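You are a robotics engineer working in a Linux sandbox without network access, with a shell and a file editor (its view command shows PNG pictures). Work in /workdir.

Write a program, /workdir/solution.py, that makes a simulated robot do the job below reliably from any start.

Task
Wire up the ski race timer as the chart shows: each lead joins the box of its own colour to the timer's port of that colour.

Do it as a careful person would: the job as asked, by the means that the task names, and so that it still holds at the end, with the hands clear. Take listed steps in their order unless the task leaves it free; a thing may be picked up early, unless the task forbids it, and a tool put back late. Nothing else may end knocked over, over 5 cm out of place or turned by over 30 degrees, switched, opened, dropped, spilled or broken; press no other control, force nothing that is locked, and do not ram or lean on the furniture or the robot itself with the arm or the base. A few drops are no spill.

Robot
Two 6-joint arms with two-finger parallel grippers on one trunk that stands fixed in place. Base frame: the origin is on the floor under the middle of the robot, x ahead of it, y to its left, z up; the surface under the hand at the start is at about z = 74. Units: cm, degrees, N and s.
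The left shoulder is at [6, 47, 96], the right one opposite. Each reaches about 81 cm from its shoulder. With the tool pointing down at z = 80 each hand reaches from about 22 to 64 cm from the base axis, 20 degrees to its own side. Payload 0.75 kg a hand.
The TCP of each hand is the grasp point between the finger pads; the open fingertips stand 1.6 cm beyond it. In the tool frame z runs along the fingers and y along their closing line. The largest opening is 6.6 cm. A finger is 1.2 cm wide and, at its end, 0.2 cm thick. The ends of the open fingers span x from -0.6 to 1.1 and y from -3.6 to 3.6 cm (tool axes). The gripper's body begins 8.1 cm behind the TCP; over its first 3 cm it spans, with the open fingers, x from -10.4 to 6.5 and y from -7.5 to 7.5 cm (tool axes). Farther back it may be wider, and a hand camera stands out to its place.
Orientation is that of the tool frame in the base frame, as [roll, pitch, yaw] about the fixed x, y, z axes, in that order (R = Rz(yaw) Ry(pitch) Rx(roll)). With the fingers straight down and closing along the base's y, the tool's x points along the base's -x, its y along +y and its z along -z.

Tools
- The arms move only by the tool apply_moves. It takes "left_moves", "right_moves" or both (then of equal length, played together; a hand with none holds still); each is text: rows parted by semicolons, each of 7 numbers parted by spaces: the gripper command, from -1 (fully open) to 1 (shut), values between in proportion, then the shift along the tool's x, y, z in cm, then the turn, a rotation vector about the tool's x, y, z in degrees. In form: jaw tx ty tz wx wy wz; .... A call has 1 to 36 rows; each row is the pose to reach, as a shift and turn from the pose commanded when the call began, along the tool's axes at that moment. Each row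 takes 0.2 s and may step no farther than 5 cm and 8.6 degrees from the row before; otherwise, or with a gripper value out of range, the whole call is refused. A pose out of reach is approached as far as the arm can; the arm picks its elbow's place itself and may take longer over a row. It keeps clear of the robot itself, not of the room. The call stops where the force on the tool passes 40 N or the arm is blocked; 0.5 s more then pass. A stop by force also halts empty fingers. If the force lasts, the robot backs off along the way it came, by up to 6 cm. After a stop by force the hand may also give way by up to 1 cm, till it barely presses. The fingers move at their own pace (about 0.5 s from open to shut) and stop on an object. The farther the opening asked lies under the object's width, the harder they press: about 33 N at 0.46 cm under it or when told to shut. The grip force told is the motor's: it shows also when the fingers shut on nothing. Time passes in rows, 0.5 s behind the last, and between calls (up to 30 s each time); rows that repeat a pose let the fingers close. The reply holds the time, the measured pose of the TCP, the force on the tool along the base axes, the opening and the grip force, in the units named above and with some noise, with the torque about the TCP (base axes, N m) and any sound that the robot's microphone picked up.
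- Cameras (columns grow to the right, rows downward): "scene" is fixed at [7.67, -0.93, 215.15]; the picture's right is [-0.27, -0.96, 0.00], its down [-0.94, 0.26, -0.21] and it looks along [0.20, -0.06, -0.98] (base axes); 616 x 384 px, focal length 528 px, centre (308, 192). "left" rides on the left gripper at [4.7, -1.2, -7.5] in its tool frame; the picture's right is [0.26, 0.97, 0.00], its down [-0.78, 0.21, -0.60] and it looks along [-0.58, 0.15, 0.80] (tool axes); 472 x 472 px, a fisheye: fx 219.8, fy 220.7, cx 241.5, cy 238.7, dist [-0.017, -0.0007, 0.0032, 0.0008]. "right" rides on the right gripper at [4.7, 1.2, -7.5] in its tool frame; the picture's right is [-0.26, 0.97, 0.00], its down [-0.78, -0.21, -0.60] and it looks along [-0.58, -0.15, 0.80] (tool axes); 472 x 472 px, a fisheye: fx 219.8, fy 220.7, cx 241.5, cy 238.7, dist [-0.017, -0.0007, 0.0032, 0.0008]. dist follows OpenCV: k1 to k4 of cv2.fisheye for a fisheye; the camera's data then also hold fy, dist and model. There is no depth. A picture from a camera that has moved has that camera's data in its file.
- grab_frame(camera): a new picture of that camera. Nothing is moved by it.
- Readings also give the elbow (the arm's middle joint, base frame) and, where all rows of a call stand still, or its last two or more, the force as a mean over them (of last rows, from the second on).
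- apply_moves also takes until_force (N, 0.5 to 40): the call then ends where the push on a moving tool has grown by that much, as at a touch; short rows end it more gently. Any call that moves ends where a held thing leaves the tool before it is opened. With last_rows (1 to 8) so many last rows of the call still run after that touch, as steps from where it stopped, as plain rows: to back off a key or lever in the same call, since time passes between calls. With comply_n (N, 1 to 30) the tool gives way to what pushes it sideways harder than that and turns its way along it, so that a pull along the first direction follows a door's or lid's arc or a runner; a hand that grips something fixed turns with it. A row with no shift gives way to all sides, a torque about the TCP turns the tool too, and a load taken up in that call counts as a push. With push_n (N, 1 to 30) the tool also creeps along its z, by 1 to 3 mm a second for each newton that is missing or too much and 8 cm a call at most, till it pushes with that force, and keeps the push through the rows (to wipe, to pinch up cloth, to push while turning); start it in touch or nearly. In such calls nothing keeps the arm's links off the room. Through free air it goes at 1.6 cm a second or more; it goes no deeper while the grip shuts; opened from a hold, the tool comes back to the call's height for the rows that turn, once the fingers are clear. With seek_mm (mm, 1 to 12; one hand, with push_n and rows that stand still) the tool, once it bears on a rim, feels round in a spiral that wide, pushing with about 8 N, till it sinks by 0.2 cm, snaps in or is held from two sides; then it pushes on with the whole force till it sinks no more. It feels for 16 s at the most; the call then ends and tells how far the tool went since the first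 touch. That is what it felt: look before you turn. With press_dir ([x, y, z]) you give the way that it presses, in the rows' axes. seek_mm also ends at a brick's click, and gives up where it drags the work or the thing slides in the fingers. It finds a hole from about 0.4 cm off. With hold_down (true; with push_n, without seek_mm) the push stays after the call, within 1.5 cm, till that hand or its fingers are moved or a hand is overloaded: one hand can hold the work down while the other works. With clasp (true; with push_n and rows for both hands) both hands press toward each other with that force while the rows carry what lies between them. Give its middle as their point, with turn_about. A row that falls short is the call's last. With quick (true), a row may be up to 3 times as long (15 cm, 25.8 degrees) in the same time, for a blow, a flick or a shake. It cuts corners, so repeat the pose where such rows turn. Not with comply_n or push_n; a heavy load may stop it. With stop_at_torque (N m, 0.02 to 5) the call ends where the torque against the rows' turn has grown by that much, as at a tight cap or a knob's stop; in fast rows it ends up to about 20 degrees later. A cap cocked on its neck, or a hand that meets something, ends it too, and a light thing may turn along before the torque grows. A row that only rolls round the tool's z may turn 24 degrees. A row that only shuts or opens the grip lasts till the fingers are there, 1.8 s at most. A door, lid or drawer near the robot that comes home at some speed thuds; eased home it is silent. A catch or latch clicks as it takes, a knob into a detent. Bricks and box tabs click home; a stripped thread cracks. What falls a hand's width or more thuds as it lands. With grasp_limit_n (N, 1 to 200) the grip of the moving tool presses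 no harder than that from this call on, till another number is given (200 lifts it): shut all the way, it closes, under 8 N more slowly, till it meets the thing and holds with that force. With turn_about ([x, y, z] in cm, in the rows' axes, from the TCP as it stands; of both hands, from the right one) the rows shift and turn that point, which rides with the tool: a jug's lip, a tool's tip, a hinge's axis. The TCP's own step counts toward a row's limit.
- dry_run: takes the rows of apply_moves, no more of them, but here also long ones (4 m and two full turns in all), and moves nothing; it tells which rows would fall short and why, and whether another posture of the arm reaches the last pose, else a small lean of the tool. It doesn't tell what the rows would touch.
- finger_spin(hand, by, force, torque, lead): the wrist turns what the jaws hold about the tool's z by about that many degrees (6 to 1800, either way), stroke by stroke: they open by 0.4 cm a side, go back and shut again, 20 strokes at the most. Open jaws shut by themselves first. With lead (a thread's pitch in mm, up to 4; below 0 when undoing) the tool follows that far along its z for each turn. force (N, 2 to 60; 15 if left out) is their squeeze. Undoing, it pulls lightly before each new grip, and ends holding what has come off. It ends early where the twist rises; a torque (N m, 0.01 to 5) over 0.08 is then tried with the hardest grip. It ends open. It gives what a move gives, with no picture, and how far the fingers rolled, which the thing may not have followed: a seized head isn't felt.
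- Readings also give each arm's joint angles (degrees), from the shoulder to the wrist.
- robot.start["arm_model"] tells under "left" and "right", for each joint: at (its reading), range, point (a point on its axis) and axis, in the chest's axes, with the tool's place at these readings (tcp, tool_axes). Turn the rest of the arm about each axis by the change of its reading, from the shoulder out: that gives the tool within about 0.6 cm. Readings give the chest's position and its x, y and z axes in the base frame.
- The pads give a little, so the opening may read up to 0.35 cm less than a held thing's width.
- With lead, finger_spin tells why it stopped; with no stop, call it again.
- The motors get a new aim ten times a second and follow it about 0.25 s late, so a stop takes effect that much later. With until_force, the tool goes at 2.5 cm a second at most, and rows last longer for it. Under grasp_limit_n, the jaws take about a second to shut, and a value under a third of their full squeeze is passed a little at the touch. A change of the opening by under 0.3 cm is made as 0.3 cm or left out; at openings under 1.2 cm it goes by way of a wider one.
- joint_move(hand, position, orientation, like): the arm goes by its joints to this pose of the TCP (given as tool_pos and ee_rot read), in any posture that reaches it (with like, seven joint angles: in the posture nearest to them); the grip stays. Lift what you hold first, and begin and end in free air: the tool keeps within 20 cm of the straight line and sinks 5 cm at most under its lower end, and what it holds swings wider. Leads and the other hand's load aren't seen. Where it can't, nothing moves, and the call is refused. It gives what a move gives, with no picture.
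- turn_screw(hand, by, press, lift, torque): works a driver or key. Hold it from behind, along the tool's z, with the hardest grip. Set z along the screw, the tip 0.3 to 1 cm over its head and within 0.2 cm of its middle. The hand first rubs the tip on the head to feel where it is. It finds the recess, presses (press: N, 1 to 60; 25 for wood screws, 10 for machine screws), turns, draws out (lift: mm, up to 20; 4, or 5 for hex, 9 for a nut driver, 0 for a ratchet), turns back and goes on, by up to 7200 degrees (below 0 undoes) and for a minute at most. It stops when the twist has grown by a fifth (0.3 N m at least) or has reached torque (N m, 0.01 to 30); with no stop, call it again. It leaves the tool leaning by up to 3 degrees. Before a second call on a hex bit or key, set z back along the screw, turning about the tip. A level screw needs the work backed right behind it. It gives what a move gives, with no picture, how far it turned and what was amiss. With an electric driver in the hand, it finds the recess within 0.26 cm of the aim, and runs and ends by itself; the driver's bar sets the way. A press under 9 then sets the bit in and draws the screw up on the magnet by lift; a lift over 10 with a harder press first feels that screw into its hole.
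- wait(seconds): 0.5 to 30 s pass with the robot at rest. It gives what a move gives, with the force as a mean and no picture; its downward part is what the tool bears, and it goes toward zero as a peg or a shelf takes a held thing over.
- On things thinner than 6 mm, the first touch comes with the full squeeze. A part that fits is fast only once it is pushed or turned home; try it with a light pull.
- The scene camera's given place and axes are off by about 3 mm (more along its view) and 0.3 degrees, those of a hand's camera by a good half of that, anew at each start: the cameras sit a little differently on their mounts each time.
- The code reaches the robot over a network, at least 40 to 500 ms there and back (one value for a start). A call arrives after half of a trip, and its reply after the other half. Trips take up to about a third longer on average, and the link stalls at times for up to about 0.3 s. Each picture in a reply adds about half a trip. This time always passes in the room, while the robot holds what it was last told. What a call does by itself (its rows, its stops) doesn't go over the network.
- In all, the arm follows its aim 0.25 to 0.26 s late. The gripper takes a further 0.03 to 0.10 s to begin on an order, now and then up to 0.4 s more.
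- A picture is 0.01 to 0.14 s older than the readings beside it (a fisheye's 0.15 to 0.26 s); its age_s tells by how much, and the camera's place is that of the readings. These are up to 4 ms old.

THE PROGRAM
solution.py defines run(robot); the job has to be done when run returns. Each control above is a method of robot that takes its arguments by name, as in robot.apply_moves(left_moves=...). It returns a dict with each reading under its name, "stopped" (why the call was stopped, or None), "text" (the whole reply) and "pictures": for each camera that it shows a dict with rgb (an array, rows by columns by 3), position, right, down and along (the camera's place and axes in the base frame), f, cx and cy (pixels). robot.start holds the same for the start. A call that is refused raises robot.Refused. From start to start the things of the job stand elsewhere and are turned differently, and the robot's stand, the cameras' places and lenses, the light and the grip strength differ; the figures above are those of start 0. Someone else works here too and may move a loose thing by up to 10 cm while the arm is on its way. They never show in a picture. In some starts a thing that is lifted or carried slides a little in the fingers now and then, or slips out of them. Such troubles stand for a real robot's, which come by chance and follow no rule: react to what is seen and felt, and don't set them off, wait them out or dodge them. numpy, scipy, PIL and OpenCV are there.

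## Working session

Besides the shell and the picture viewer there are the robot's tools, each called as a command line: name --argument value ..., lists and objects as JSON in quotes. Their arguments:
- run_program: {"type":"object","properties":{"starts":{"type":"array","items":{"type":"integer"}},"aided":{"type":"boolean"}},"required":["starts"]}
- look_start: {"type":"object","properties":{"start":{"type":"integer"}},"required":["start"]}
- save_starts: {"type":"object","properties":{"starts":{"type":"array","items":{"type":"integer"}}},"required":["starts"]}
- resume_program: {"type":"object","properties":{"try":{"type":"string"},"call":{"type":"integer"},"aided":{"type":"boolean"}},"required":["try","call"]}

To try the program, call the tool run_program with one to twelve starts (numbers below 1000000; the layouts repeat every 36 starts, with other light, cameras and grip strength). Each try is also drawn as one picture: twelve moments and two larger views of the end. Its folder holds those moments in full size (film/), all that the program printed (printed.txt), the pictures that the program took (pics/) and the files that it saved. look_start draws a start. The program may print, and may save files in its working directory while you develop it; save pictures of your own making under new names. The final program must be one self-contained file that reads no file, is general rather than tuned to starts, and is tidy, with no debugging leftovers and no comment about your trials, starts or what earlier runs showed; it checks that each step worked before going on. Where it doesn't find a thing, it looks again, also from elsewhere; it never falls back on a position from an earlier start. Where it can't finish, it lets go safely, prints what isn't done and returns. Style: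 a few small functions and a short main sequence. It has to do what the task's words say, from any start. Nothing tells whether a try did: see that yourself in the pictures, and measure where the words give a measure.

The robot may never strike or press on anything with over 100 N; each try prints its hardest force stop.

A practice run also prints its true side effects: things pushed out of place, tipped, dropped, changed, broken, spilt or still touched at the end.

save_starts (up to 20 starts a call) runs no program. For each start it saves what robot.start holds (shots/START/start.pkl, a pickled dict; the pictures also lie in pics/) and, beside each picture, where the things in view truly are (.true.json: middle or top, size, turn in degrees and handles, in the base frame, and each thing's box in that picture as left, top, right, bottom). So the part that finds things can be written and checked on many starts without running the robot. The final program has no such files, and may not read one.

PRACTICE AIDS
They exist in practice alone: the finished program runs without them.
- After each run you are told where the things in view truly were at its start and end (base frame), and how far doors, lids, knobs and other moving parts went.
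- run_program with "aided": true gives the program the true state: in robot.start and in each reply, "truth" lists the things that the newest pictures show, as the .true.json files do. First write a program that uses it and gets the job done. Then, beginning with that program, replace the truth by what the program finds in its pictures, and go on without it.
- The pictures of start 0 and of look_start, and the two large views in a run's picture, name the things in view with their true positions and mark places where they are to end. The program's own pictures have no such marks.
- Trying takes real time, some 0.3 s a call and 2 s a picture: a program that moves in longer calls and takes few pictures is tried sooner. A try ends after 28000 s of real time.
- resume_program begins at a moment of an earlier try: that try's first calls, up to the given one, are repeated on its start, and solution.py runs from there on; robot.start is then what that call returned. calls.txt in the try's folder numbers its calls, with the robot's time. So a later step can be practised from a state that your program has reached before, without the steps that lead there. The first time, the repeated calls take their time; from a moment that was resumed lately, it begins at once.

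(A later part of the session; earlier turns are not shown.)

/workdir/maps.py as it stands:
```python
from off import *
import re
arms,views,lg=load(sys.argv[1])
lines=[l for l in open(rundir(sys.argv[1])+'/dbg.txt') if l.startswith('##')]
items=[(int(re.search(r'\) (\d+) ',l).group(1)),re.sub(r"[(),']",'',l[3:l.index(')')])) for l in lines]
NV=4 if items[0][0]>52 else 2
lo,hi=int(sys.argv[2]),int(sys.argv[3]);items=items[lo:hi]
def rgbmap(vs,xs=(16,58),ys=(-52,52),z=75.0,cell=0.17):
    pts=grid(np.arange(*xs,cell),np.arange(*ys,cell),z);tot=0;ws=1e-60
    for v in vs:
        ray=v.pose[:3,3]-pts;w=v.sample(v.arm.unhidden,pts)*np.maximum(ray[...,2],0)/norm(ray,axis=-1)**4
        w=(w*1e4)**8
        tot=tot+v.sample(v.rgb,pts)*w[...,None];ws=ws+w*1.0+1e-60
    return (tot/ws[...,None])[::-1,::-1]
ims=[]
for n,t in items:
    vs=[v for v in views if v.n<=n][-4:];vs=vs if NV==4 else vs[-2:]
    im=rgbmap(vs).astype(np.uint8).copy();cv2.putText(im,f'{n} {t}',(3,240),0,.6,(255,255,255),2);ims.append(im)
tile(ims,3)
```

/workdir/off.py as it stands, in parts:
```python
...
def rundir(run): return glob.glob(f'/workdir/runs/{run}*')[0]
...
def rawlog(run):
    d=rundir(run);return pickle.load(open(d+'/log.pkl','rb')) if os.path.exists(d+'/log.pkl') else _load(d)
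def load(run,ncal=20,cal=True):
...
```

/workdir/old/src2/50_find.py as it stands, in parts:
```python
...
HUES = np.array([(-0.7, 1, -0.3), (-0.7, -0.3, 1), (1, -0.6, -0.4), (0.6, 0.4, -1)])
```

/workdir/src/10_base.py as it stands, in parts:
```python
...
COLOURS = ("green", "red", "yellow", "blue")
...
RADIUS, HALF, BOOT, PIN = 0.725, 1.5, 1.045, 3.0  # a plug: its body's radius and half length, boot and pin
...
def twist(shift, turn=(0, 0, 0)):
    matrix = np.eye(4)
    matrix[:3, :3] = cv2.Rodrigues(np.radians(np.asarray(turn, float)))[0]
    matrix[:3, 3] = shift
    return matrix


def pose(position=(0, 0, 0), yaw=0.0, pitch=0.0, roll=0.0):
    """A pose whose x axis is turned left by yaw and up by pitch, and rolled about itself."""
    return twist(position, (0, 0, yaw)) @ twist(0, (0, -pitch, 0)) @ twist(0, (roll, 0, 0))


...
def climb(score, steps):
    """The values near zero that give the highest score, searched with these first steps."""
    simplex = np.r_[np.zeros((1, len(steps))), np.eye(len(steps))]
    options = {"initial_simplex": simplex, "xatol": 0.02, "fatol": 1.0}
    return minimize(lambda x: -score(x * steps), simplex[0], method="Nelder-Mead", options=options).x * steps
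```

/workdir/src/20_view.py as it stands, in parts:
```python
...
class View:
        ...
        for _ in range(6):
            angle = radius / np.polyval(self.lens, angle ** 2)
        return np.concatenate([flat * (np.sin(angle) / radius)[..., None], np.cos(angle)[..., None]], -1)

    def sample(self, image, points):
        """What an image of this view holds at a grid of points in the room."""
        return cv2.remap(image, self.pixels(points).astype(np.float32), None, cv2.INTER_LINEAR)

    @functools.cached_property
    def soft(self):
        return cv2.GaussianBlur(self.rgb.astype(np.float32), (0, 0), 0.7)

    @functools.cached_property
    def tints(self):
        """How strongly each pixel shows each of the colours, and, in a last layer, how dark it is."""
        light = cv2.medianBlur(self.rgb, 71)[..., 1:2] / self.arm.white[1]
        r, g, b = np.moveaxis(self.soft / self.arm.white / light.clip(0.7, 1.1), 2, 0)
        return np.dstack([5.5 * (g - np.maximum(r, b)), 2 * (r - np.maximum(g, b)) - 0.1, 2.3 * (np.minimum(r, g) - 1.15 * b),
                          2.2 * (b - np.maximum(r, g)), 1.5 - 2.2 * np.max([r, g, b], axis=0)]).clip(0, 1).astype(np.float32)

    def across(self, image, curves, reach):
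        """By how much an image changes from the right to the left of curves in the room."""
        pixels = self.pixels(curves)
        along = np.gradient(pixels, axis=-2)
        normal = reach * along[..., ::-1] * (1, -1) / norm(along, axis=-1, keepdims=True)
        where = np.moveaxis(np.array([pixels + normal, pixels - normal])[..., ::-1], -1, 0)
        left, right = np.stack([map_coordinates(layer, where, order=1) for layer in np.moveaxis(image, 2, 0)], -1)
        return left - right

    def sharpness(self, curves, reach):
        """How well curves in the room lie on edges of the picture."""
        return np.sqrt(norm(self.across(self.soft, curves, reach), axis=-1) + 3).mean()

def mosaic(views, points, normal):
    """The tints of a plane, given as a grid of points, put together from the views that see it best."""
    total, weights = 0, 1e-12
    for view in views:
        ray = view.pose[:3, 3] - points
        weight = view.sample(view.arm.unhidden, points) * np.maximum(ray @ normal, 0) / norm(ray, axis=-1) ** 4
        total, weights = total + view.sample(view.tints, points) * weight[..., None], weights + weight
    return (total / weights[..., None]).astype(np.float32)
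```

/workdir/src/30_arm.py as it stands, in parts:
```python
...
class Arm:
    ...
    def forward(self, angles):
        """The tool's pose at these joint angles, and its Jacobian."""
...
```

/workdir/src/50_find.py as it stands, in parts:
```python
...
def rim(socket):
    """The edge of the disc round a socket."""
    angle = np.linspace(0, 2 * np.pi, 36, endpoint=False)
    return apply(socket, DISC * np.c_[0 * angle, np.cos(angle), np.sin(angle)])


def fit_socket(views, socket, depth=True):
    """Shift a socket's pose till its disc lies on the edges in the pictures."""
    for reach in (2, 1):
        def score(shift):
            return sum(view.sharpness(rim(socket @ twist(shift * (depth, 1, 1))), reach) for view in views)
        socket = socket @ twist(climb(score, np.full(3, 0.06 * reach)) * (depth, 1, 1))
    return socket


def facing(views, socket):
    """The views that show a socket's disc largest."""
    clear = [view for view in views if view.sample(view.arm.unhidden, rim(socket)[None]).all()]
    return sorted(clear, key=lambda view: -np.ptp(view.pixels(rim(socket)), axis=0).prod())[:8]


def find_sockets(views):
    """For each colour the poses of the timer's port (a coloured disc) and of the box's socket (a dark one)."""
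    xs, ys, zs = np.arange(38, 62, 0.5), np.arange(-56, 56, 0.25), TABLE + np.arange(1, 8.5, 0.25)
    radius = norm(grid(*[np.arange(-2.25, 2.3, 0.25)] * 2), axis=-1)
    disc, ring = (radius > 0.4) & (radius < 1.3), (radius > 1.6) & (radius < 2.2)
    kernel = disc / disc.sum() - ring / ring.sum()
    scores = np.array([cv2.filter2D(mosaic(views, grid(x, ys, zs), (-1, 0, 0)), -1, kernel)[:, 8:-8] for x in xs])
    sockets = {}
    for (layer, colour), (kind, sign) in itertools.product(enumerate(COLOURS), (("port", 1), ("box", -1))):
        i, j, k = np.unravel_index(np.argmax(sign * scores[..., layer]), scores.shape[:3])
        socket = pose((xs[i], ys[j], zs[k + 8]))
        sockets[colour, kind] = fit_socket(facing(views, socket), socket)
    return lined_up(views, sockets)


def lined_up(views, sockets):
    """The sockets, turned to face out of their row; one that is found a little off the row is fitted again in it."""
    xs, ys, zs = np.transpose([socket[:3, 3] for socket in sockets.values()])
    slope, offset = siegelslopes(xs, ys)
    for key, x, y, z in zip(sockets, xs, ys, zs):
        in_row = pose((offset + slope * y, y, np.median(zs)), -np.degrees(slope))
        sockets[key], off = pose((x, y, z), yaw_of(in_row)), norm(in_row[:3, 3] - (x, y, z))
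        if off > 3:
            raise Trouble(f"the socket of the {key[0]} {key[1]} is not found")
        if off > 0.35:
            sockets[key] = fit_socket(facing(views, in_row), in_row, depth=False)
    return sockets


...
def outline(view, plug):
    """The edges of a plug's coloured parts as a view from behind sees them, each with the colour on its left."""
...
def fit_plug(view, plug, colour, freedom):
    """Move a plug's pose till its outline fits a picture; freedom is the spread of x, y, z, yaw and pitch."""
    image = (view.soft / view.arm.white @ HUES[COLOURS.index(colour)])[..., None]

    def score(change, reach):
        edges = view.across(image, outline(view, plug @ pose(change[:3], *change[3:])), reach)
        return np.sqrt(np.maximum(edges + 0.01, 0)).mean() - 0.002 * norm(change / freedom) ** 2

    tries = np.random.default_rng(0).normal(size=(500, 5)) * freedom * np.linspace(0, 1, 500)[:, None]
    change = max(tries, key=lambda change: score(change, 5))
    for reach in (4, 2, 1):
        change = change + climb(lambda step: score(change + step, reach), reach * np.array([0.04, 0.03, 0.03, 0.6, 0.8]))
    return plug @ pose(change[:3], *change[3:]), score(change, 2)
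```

View /workdir/v/a.png

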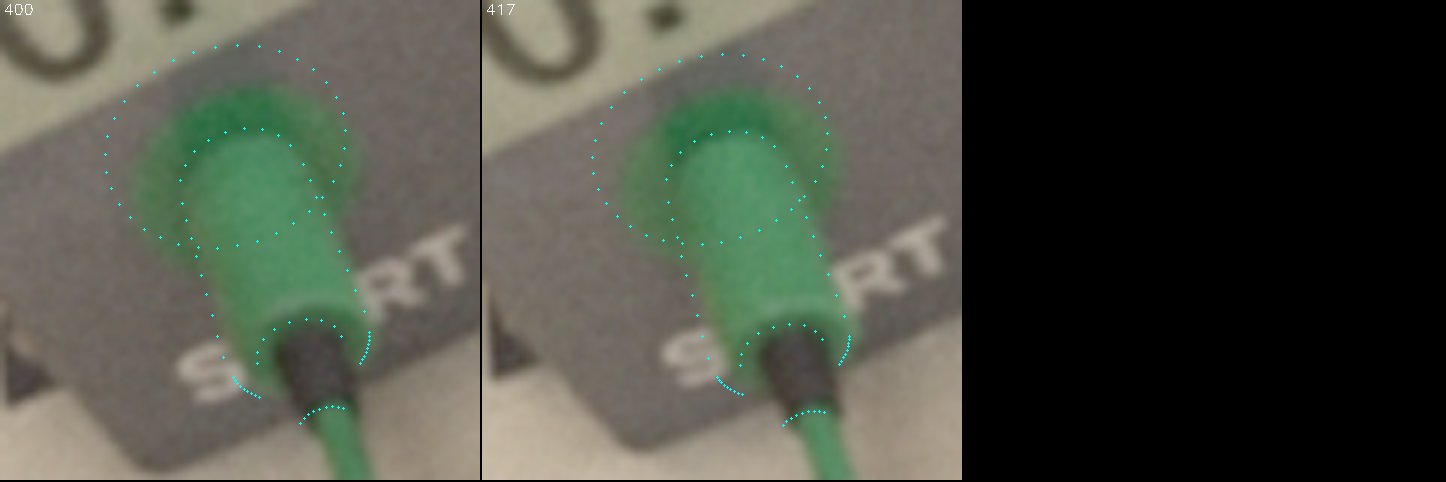

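```bash
cd /workdir && cp -r src old/src7 && python3 - <<'EOF'
import re
p='src/20_view.py';s=open(p).read()
old=s[s.index('    def across(self, image, curves, reach):'):s.index('def mosaic')]
new='''    @functools.cached_property
    def hues(self):
        """For each colour an image that is brighter where the picture leans toward that colour."""
        return dict(zip(COLOURS, np.moveaxis(self.soft / self.arm.white @ HUES.T, 2, 0)))

    def contrast(self, colour, curves, reach):
        """How well curves in the room lie on edges of the picture that have the colour on their left."""
        pixels = self.pixels(curves)
        along = np.gradient(pixels, axis=-2)
        normal = reach * along[..., ::-1] * (1, -1) / norm(along, axis=-1, keepdims=True)
        where = np.moveaxis(np.array([pixels + normal, pixels - normal])[..., ::-1], -1, 0)
        left, right = map_coordinates(self.hues[colour], where, order=1)
        return np.sqrt(np.maximum(left - right + 0.01, 0)).mean()


'''
s=s.replace(old,new);open(p,'w').write(s)
p='src/50_find.py';s=open(p).read()
old=s[s.index('def fit_socket'):s.index('def facing')]
new='''def fit_socket(views, socket, key, depth=True):
    """Shift a socket's pose till its disc lies on the edges in the pictures: a port's is coloured, a box's dark."""
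    def score(shift, reach):
        edge = rim(socket @ twist(shift * (depth, 1, 1)))[::1 if key[1] == "port" else -1]
        return sum(view.contrast(key[0], edge, reach) for view in views)

    for reach in (3, 2, 1):
        socket = socket @ twist(climb(lambda shift: score(shift, reach), np.full(3, 0.06 * reach)) * (depth, 1, 1))
    return socket


'''
s=s.replace(old,new)
s=s.replace("fit_socket(facing(views, socket), socket)","fit_socket(facing(views, socket), socket, (colour, kind))")
s=s.replace("fit_socket(facing(views, in_row), in_row, depth=False)","fit_socket(facing(views, in_row), in_row, key, depth=False)")
s=s.replace('''    image = (view.soft / view.arm.white @ HUES[COLOURS.index(colour)])[..., None]

''','')
s=s.replace('''        edges = view.across(image, outline(view, plug @ pose(change[:3], *change[3:])), reach)
        return np.sqrt(np.maximum(edges + 0.01, 0)).mean() - 0.002 * norm(change / freedom) ** 2
''','''        edges = outline(view, plug @ pose(change[:3], *change[3:]))
        return view.contrast(colour, edges, reach) - 0.002 * norm(change / freedom) ** 2
''')
open(p,'w').write(s)
EOF
cat > w19.py <<'EOF'
from off import *
def dbg(*a): pass
for run in sys.argv[1:]:
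    arms,views,lg=load(run)
    old=pickle.load(open(rundir(run)+'/sock.pkl','rb'))
    v=facing(views[:20],old['red','port'])[0]
    for k in (('red','port'),('red','box')):
        print(k,[round(v.contrast(k[0],rim(old[k])[::s],2),2) for v in facing(views[:20],old[k])[:1] for s in (1,-1)])
    new=find_sockets(views[:20])
    for s in (old,new):
        P=np.array([s[k][:3,3] for k in s]);print(run,'x',P[:,0],'z',P[:,2],'y',P[:,1]-P[0,1]-np.array([0,28.4,-5.2,-28.8,-10.4,13.8,-15.6,-44.8]))
EOF
python3 w19.py 030_start21 030_start22
```

```text
('red', 'port') [np.float64(0.0), np.float64(0.58)]
('red', 'box') [np.float64(0.55), np.float64(0.0)]Traceback (most recent call last):
  File "/workdir/w19.py", line 9, in <module>
    new=find_sockets(views[:20])
  File "<string>", line 434, in find_sockets
  File "<string>", line 445, in lined_up
off.Trouble: the socket of the red box is not found
```

```bash
cd /workdir && sed -i 's/\[::1 if key\[1\] == "port" else -1\]/[::-1 if key[1] == "port" else 1]/' src/50_find.py && sed -i '/for k in ((/,+1d' w19.py && time python3 w19.py 030_start21 030_start22 030_start23 030_start24
```

```text
030_start21 x [53.86 54.   53.84 53.92 53.83 53.97 53.84 53.76] z [79.24 78.81 78.82 78.62 78.78 78.79 78.76 78.74] y [ 0.   -0.14  0.01 -0.03  0.01 -0.08  0.01 -0.09]
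030_start21 x [53.89 54.02 53.84 53.95 53.83 54.01 53.84 53.75] z [78.8  78.83 78.82 78.63 78.77 78.78 78.76 78.78] y [ 0.   -0.14  0.01 -0.03  0.01 -0.08  0.01 -0.08]
030_start22 x [48.73 48.69 48.7  48.71 48.7  48.75 48.71 48.73] z [78.67 78.75 78.67 78.56 78.65 78.69 78.63 78.51] y [ 0.   -0.23  0.    0.05  0.03 -0.1   0.05 -0.02]
030_start22 x [48.72 48.79 48.7  48.73 48.7  48.78 48.7  48.74] z [78.67 78.7  78.67 78.55 78.65 78.68 78.64 78.52] y [ 0.   -0.2   0.01  0.05  0.04 -0.09  0.06 -0.02]
quality 0.5990588235294118
NoneTraceback (most recent call last):
  File "/workdir/w19.py", line 5, in <module>
    old=pickle.load(open(rundir(run)+'/sock.pkl','rb'))
                    ~~~~^^^^^^^^^^^^^^^^^^^^^^^^^^^^^^
FileNotFoundError: [Errno 2] No such file or directory: '/workdir/runs/030_start23/sock.pkl'

real	0m16.562s
user	0m17.121s
sys	0m0.539s
```

```bash
cd /workdir && cat > w17.py <<'EOF'
from off import *
import re
def dbg(*a): pass
out=[]
for run in sys.argv[2:]:
    arms,views,lg=load(run);txt=open(rundir(run)+'/dbg.txt').read()
    f=rundir(run)+'/sock2.pkl'
    if not os.path.exists(f): pickle.dump(find_sockets(views[:20]),open(f,'wb'))
    socks=pickle.load(open(f,'rb'))
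    P=np.array([socks[k][:3,3] for k in socks]);print(run,'x',P[:,0]-np.median(P[:,0]),'z',P[:,2]-np.median(P[:,2]),'y',P[:,1]-P[0,1]-np.array([0,28.4,-5.2,-28.8,-10.4,13.8,-15.6,-44.8]))
    for m in re.finditer(r'seated (\d+) ([\d.]+) ([\d.]+)',txt):
        n=int(m[1]);v=[v for v in views if v.n==n][0]
        tcp=v.arm.forward(v.angles+v.arm.error[:6])[0]@twist((0,0,6.5));key=min(socks,key=lambda k:abs(socks[k][1,3]-tcp[1,3]))
        tr=[t['centre'] for t in lg[n-1][2]['truth'] if key[0] in t['name'] and 'plug' in t['name'] and 'centre' in t and abs(t['centre'][2]-78.5)<.3 and abs(t['centre'][1]-socks[key][1,3])<2]
        if not tr: continue
        home=round((tr[0][0]-3.47)/5)*5+3.47
        s2=fit_socket([v],socks[key],key,depth=False)
        p,fit=fit_plug(v,s2@pose((-HALF-.3,0,0)),key[0],np.array([1,.02,.02,.3,.3]))
        out.append((run[:3]+run[-2:],n,key[0][0]+key[1][0],tr[0][0]-home,(inv(s2)@p)[0,3]+HALF,fit,v.contrast(key[0],rim(s2)[::-1 if key[1]=='port' else 1],2),*(inv(socks[key])@s2)[1:3,3]))
pickle.dump(out,open(f'v/depth{sys.argv[1]}.pkl','wb'))
EOF
(python3 w17.py a $(ls runs | grep '^030') > v/a.txt 2>&1 &  python3 w17.py b $(ls runs | grep -E '^029_start(18|19|2[3-8])') > v/b.txt 2>&1; wait); cat v/a.txt v/b.txt | grep -v -E '^None|quality'
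```

```text
030_start18 x [ 0.1   0.54  0.04 -0.19 -0.04  0.26 -0.09 -0.41] z [ 0.   -0.12  0.01 -0.04  0.02 -0.    0.01 -0.04] y [ 0.   -0.22  0.02  0.12  0.07 -0.1   0.09  0.08]
030_start19 x [-0.04  0.03 -0.06  0.09 -0.05  0.02 -0.02  0.04] z [-0.01 -0.06  0.01 -0.04  0.02 -0.04  0.01  0.03] y [ 0.   -0.22  0.02 -0.03  0.03 -0.14  0.05 -0.07]
030_start20 x [-0.02  0.06 -0.04  0.03 -0.03  0.11 -0.01  0.01] z [ 0.01  0.11  0.01 -0.14 -0.01  0.01 -0.05 -0.19] y [ 0.   -0.17 -0.   -0.04 -0.01 -0.1  -0.   -0.07]
030_start21 x [ 0.02  0.16 -0.02  0.09 -0.03  0.15 -0.02 -0.12] z [ 0.02  0.05  0.04 -0.15 -0.   -0.   -0.02  0.  ] y [ 0.   -0.14  0.01 -0.03  0.01 -0.08  0.01 -0.08]
030_start22 x [-0.01  0.07 -0.02  0.01 -0.02  0.06 -0.02  0.01] z [ 0.01  0.05  0.01 -0.11 -0.01  0.02 -0.02 -0.13] y [ 0.   -0.2   0.01  0.05  0.04 -0.09  0.06 -0.02]
030_start23 x [ 0.02  0.16  0.   -0.   -0.01  0.13 -0.01 -0.1 ] z [ 0.03  0.17  0.02 -0.1  -0.02  0.07 -0.05 -0.08] y [ 0.   -0.16 -0.01 -0.08 -0.02 -0.02 -0.03 -0.15]
030_start24 x [-0.04 -0.22 -0.02  0.19  0.02 -0.05  0.05  0.25] z [ 0.    0.08  0.02 -0.04 -0.   -0.02  0.   -0.03] y [ 0.   -0.12  0.01 -0.06 -0.   -0.06 -0.02 -0.07]
030_start25 x [-0.06 -0.11 -0.02  0.06  0.03 -0.07  0.02  0.17] z [ 0.   -0.07 -0.01  0.1  -0.   -0.03  0.04  0.09] y [ 0.   -0.15 -0.01  0.02 -0.01 -0.09  0.01  0.  ]
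030_start26 x [ 0.02 -0.09  0.02  0.08 -0.03 -0.02 -0.02  0.05] z [-0.04  0.04 -0.03 -0.02  0.01 -0.01  0.01  0.01] y [ 0.   -0.13 -0.03 -0.07 -0.04 -0.06 -0.02 -0.07]
030_start27 x [-0.02 -0.05 -0.01  0.08  0.01 -0.03  0.02  0.12] z [-0.03 -0.04  0.    0.03 -0.   -0.03  0.03  0.03] y [ 0.   -0.16  0.   -0.01 -0.01 -0.07 -0.   -0.05]
030_start28 x [-0.    0.01 -0.02 -0.   -0.02  0.04  0.    0.01] z [-0.    0.03  0.01 -0.08  0.01  0.   -0.02 -0.15] y [ 0.   -0.24  0.02  0.06  0.04 -0.1   0.06  0.05]
030_start29 x [-0.14 -0.42 -0.05  0.38  0.05 -0.28  0.16  0.56] z [ 0.01 -0.07  0.03  0.    0.   -0.04 -0.03 -0.  ] y [ 0.   -0.08  0.01 -0.05  0.03 -0.04  0.01 -0.06]
029_start18 x [ 0.1   0.47  0.04 -0.17 -0.04  0.22 -0.11 -0.41] z [ 0.   -0.    0.01 -0.12  0.    0.06 -0.   -0.13] y [ 0.   -0.23 -0.01 -0.    0.04 -0.1   0.06 -0.06]
029_start19 x [-0.03  0.03 -0.05  0.04 -0.02  0.05 -0.    0.  ] z [-0.02 -0.07 -0.    0.    0.01 -0.08  0.    0.05] y [ 0.   -0.18  0.03 -0.01  0.02 -0.12  0.03 -0.05]
029_start23 x [ 0.03  0.2   0.02 -0.05 -0.02  0.14 -0.02 -0.15] z [ 0.01  0.04 -0.01 -0.06  0.01  0.03 -0.01 -0.04] y [ 0.   -0.08 -0.   -0.11 -0.04 -0.05 -0.05 -0.13]
029_start24 x [-0.06 -0.16 -0.03  0.19  0.03 -0.04  0.05  0.25] z [ 0.03  0.03  0.02 -0.05  0.   -0.02 -0.   -0.03] y [ 0.   -0.15  0.   -0.05 -0.01 -0.1  -0.01 -0.06]
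029_start25 x [-0.08 -0.14 -0.01  0.11  0.03 -0.08  0.01  0.21] z [-0.   -0.05 -0.01  0.11  0.   -0.03  0.04  0.12] y [ 0.   -0.14 -0.02 -0.03 -0.02 -0.07  0.   -0.03]
029_start26 x [ 0.01 -0.03  0.02  0.13 -0.02 -0.03 -0.01  0.09] z [-0.02  0.   -0.01 -0.03  0.02 -0.    0.02  0.04] y [ 0.   -0.16 -0.02 -0.06 -0.03 -0.09 -0.02 -0.05]
029_start27 x [-0.02 -0.07 -0.01  0.09  0.01 -0.03  0.01  0.1 ] z [-0.02 -0.03 -0.01  0.02  0.01 -0.04  0.02  0.04] y [ 0.   -0.18 -0.    0.01 -0.01 -0.08 -0.   -0.03]
029_start28 x [-0.01  0.06 -0.01  0.03 -0.04  0.08 -0.01  0.01] z [ 0.01  0.03  0.01 -0.09  0.02 -0.02 -0.01 -0.13] y [ 0.   -0.23  0.02  0.07  0.05 -0.14  0.08  0.08]
```

```bash
cd /workdir && python3 - <<'EOF'
import pickle,numpy as np
np.set_printoptions(precision=2,suppress=True,linewidth=200)
o=pickle.load(open('v/deptha.pkl','rb'))+pickle.load(open('v/depthb.pkl','rb'))
for k in sorted({x[2] for x in o}):
    e=np.array([x[4]-x[3] for x in o if x[2]==k]);print(k,len(e),'mean %.2f sd %.2f'%(e.mean(),e.std()),np.percentile(e,[0,10,50,90,100]),'fit',np.percentile([x[5] for x in o if x[2]==k],[0,50]))
print([ (x[0],x[1],x[2],round(x[3],2),round(float(x[4]),2)) for x in o if x[3]<-.12 or x[4]<-.14])
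print([ (x[0],x[1],x[2],round(x[3],2),round(float(x[4]),2),np.array(x[5:])) for x in o if abs(x[4]-x[3])>.2])
import collections
print(collections.Counter(round(x[3],2) for x in o))
EOF
```

```text
bb 29 mean 0.03 sd 0.07 [-0.11 -0.06  0.02  0.13  0.21] fit [0.25 0.37]
bp 33 mean -0.02 sd 0.03 [-0.07 -0.05 -0.01  0.03  0.04] fit [0.34 0.39]
gb 31 mean 0.00 sd 0.05 [-0.09 -0.06 -0.    0.05  0.09] fit [0.33 0.4 ]
gp 35 mean -0.01 sd 0.04 [-0.09 -0.05 -0.01  0.04  0.08] fit [0.39 0.42]
rb 29 mean -0.04 sd 0.06 [-0.19 -0.11 -0.05  0.05  0.1 ] fit [0.35 0.4 ]
rp 33 mean -0.03 sd 0.05 [-0.11 -0.1  -0.03  0.05  0.08] fit [0.39 0.42]
yb 32 mean -0.03 sd 0.04 [-0.11 -0.08 -0.04  0.03  0.09] fit [0.34 0.4 ]
yp 31 mean -0.03 sd 0.04 [-0.08 -0.07 -0.03  0.01  0.09] fit [0.38 0.43]
[('03018', 191, 'bp', -0.57, -0.56), ('03018', 699, 'rp', -0.27, -0.3), ('03018', 718, 'rp', -0.27, -0.31), ('03018', 737, 'rp', -0.27, -0.29), ('03018', 753, 'rp', -0.57, -0.67), ('03019', 485, 'gp', -0.27, -0.25), ('03019', 499, 'gp', -0.27, -0.36), ('03023', 511, 'rp', -0.07, -0.17), ('03026', 188, 'bp', -0.47, -0.43), ('03026', 440, 'gp', -0.57, -0.63), ('03026', 459, 'gp', -0.17, -0.19), ('02918', 110, 'gp', -0.27, -0.31), ('02918', 714, 'bp', -0.27, -0.27), ('02918', 787, 'bb', -0.07, -0.16), ('02918', 907, 'bb', -0.07, -0.15), ('02923', 878, 'rb', 0.03, -0.16), ('02924', 434, 'yp', -0.47, -0.38), ('02924', 960, 'rp', -0.07, -0.14), ('02924', 964, 'rb', -0.07, -0.14), ('02926', 89, 'gp', -0.97, -0.98), ('02926', 901, 'gp', -0.07, -0.15), ('02927', 650, 'yb', -0.27, -0.33), ('02927', 669, 'yb', -0.27, -0.35), ('02927', 688, 'yb', -0.27, -0.3), ('02927', 704, 'yb', -0.97, -1.02), ('02928', 695, 'gb', -0.77, -0.72)]
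[('02919', 1105, 'bb', 0.03, 0.24, array([ 0.25,  0.29,  0.02, -0.12]))]
Counter({0.03: 186, -0.07: 48, -0.27: 10, -0.57: 3, -0.47: 2, -0.97: 2, -0.17: 1, -0.77: 1})
```

```bash
cd /workdir && for a in "030_start18 red" "030_start19 green" "030_start26 green" "030_start20 yellow" "030_start28 yellow" ; do set -- $a; echo == $a; python3 - $1 $2 <<'EOF'
import sys;sys.argv=sys.argv
from off import *
run,name=sys.argv[1],sys.argv[2]
st,lg=rawlog(run);last={}
for n,(nm,kw,r) in enumerate(lg):
    if isinstance(r,dict):
        for t in r.get('truth') or []:
            if name in t.get('name','') and 'plug' in t['name'] and 'centre' in t and abs(t['centre'][2]-78.5)<.15 and t['centre'][0]>41:
                k=round(t['centre'][1])
                if last.get(k)!=t['centre'][0]: last[k]=t['centre'][0];print(n+1,t['centre'][:2],end='; ')
        if r.get('heard'): print(n+1,r['heard'],end='; ')
print()
EOF
done; sed -n 1,60p runs/030_start18/printed.txt | cut -c1-300; ls runs/030_start18
```

```text
== 030_start18 red
120 snap; 200 snap; 279 snap; 425 snap; 487 snap; 626 snap; 680 [44.8, 2.8]; 681 [45.2, 2.8]; 685 [46.1, 2.6]; 687 [46.7, 2.6]; 688 [47.1, 2.6]; 689 [47.5, 2.6]; 690 [47.8, 2.6]; 691 [48.1, 2.6]; 692 [48.2, 2.6]; 713 [48.3, 2.6]; 714 [48.2, 2.6]; 729 [48.3, 2.6]; 731 [48.2, 2.6]; 743 [48.1, 2.6]; 747 [48.0, 2.6]; 748 [47.9, 2.6]; 760 [48.1, 2.6]; 761 [48.2, 2.6]; 764 [48.3, 2.6]; 765 [48.2, 2.6]; 767 [48.3, 2.6]; 769 [48.2, 2.6]; 818 [44.9, -20.9]; 819 [45.4, -21.0]; 820 [45.7, -21.0]; 821 [46.1, -21.0]; 822 [46.5, -21.0]; 823 [46.9, -21.0]; 824 [47.4, -21.0]; 825 [47.8, -21.0]; 826 [48.3, -21.0]; 827 [48.5, -21.0]; 827 snap; 
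== 030_start19 green
132 snap; 200 snap; 261 snap; 331 snap; 361 [42.8, -24.4]; 467 [49.9, -2.3]; 468 [50.2, -2.3]; 469 [50.5, -2.2]; 470 [50.9, -2.2]; 471 [51.3, -2.3]; 472 [51.6, -2.3]; 473 [52.1, -2.3]; 474 [52.4, -2.2]; 475 [52.8, -2.2]; 476 [53.2, -2.2]; 479 [53.3, -2.2]; 482 [53.2, -2.2]; 493 [53.3, -2.2]; 494 snap; 496 [53.2, -2.2]; 521 [53.1, -2.2]; 554 [50.0, 26.0]; 555 [50.2, 26.0]; 556 [50.6, 26.0]; 557 [50.9, 26.0]; 558 [51.2, 26.0]; 559 [51.6, 25.9]; 560 [52.1, 26.0]; 561 [52.4, 26.0]; 562 [52.6, 26.0]; 563 [53.4, 26.0]; 563 snap; 634 snap; 678 snap; 
== 030_start26 green
66 [44.2, -1.1]; 110 snap; 195 snap; 264 snap; 334 snap; 421 [49.6, 2.7]; 422 [50.1, 2.7]; 424 [50.8, 2.8]; 425 [51.0, 2.8]; 426 [51.3, 2.7]; 427 [51.7, 2.8]; 428 [52.2, 2.8]; 429 [52.4, 2.8]; 430 [52.5, 2.9]; 432 [52.6, 2.8]; 434 [52.8, 2.8]; 435 [52.9, 2.8]; 448 [53.0, 2.8]; 449 [53.1, 2.8]; 450 [53.3, 2.8]; 454 snap; 540 [50.7, 30.9]; 541 [51.0, 30.9]; 542 [51.3, 31.0]; 543 [51.7, 31.0]; 544 [52.2, 31.0]; 545 [52.5, 31.0]; 546 [52.9, 31.0]; 547 [53.5, 31.0]; 547 snap; 617 snap; 761 snap; 
== 030_start20 yellow
71 [49.9, -7.7]; 72 [50.3, -7.7]; 73 [50.8, -7.6]; 74 [51.0, -7.6]; 75 [51.4, -7.6]; 76 [51.9, -7.6]; 77 [52.3, -7.6]; 78 [52.9, -7.6]; 79 [53.4, -7.6]; 79 snap; 133 thud; 277 snap; 397 snap; 483 [48.9, 16.3]; 485 [50.2, 16.3]; 486 [50.4, 16.3]; 487 [50.6, 16.3]; 489 [51.1, 16.5]; 490 [51.5, 16.5]; 491 [52.0, 16.5]; 492 [52.3, 16.5]; 493 [52.5, 16.5]; 494 [52.9, 16.5]; 495 [53.5, 16.5]; 495 snap; 541 snap; 615 snap; 681 snap; 731 [53.2, 16.5]; 805 snap; 
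== 030_start28 yellow
89 [44.9, -2.7]; 90 [45.3, -2.7]; 91 [45.7, -2.7]; 92 [46.0, -2.6]; 93 [46.5, -2.7]; 94 [46.9, -2.7]; 95 [47.3, -2.6]; 96 [47.5, -2.6]; 97 [48.3, -2.6]; 98 [48.5, -2.6]; 98 snap; 161 snap; 223 snap; 274 [44.5, 21.6]; 275 [45.0, 21.5]; 276 [45.4, 21.5]; 277 [45.6, 21.4]; 279 [46.1, 21.5]; 280 [46.4, 21.6]; 281 [46.8, 21.5]; 282 [47.2, 21.5]; 283 [47.5, 21.5]; 284 [47.9, 21.5]; 285 [48.5, 21.5]; 285 snap; 331 snap; 371 snap; 431 snap; 519 snap; 
undone []
calls.txt
dbg.txt
err.pkl
film
film.png
log0.pkl
log1.pkl
log2.pkl
log3.pkl
pics
printed.txt
sock.pkl
sock2.pkl
solution.py
```

```bash
cd /workdir && grep -c '^##' runs/030_start27/dbg.txt; grep -E '^##|TROUBLE|plan ' runs/030_start27/dbg.txt | cut -c1-200 | tail -22; python3 maps.py 030_start27 9 18
```

```text
25
  TROUBLE the plug lies badly in the hand 468
## ('red', 'port') 474 [(0.88, 42.5, 14.8, -80), (0.72, 31.5, 10.4, -100), (0.24, 32.1, 14.0, 80), (0.21, 41.7, 19.2, 100)] ['left', 'right']
  plan left red [31.5 10.4] (10, 0, 0) (array([30.3, -4. ]), -105) 
## ('red', 'port') 496 [(0.9, 29.9, -2.2, -70), (0.47, 42.7, 14.2, -100), (0.22, 28.7, 1.6, 100), (0.16, 39.5, 27.6, 170)] ['left', 'right']
  plan left red [29.9 -2.2] (10, 0, 0) (array([30.3, -2. ]), -105) 
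## ('red', 'port') 518 [(0.8, 30.1, -1.8, -80), (0.43, 42.7, 14.2, 70), (0.21, 29.3, 2.4, 100), (0.15, 39.5, 27.2, 180)] ['left', 'right']
  plan left red [30.1 -1.8] (30, 0, 0) None 
## ('red', 'box') 558 [(0.46, 42.7, 14.6, 60), (0.27, 42.9, 6.4, -80), (0.18, 42.7, 19.0, 90), (0.18, 42.9, 10.6, 80)] ['right']
  TROUBLE no red plug lies where it can be grasped 558
## ('red', 'box') 564 [(0.27, 42.7, 14.6, -100), (0.24, 42.9, 8.2, 100), (0.2, 39.9, 7.8, 170), (0.2, 37.9, 9.8, 140)] ['right']
  TROUBLE no red plug lies where it can be grasped 564
## ('red', 'box') 570 [(0.45, 42.7, 14.2, 70), (0.35, 42.7, 6.4, -80), (0.22, 42.7, 11.0, -90), (0.15, 41.9, 15.8, 150)] ['right']
  TROUBLE no red plug lies where it can be grasped 570
## ('red', 'box') 576 [(0.44, 42.7, 14.6, 60), (0.26, 42.9, 6.4, -80), (0.2, 42.7, 19.2, 90), (0.18, 42.9, 10.6, 80)] ['right']
  TROUBLE no red plug lies where it can be grasped 576
## ('red', 'box') 582 [(0.28, 42.7, 14.6, -100), (0.25, 42.9, 8.2, 80), (0.21, 42.7, 19.0, 90), (0.21, 39.7, 7.8, 180)] ['right']
  TROUBLE no red plug lies where it can be grasped 582
## ('red', 'box') 588 [(0.45, 42.7, 14.2, 70), (0.33, 42.9, 5.6, 100), (0.22, 42.7, 11.0, -90), (0.17, 42.7, 19.2, 90)] ['right']
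  TROUBLE no red plug lies where it can be grasped 588
## ('red', 'box') 594 [(0.43, 42.7, 14.6, 60), (0.23, 42.9, 6.6, -80), (0.2, 42.7, 19.2, 80), (0.17, 42.7, 10.8, -70)] ['right']
  TROUBLE no red plug lies where it can be grasped 594
## ('end', 'end') 600 
```

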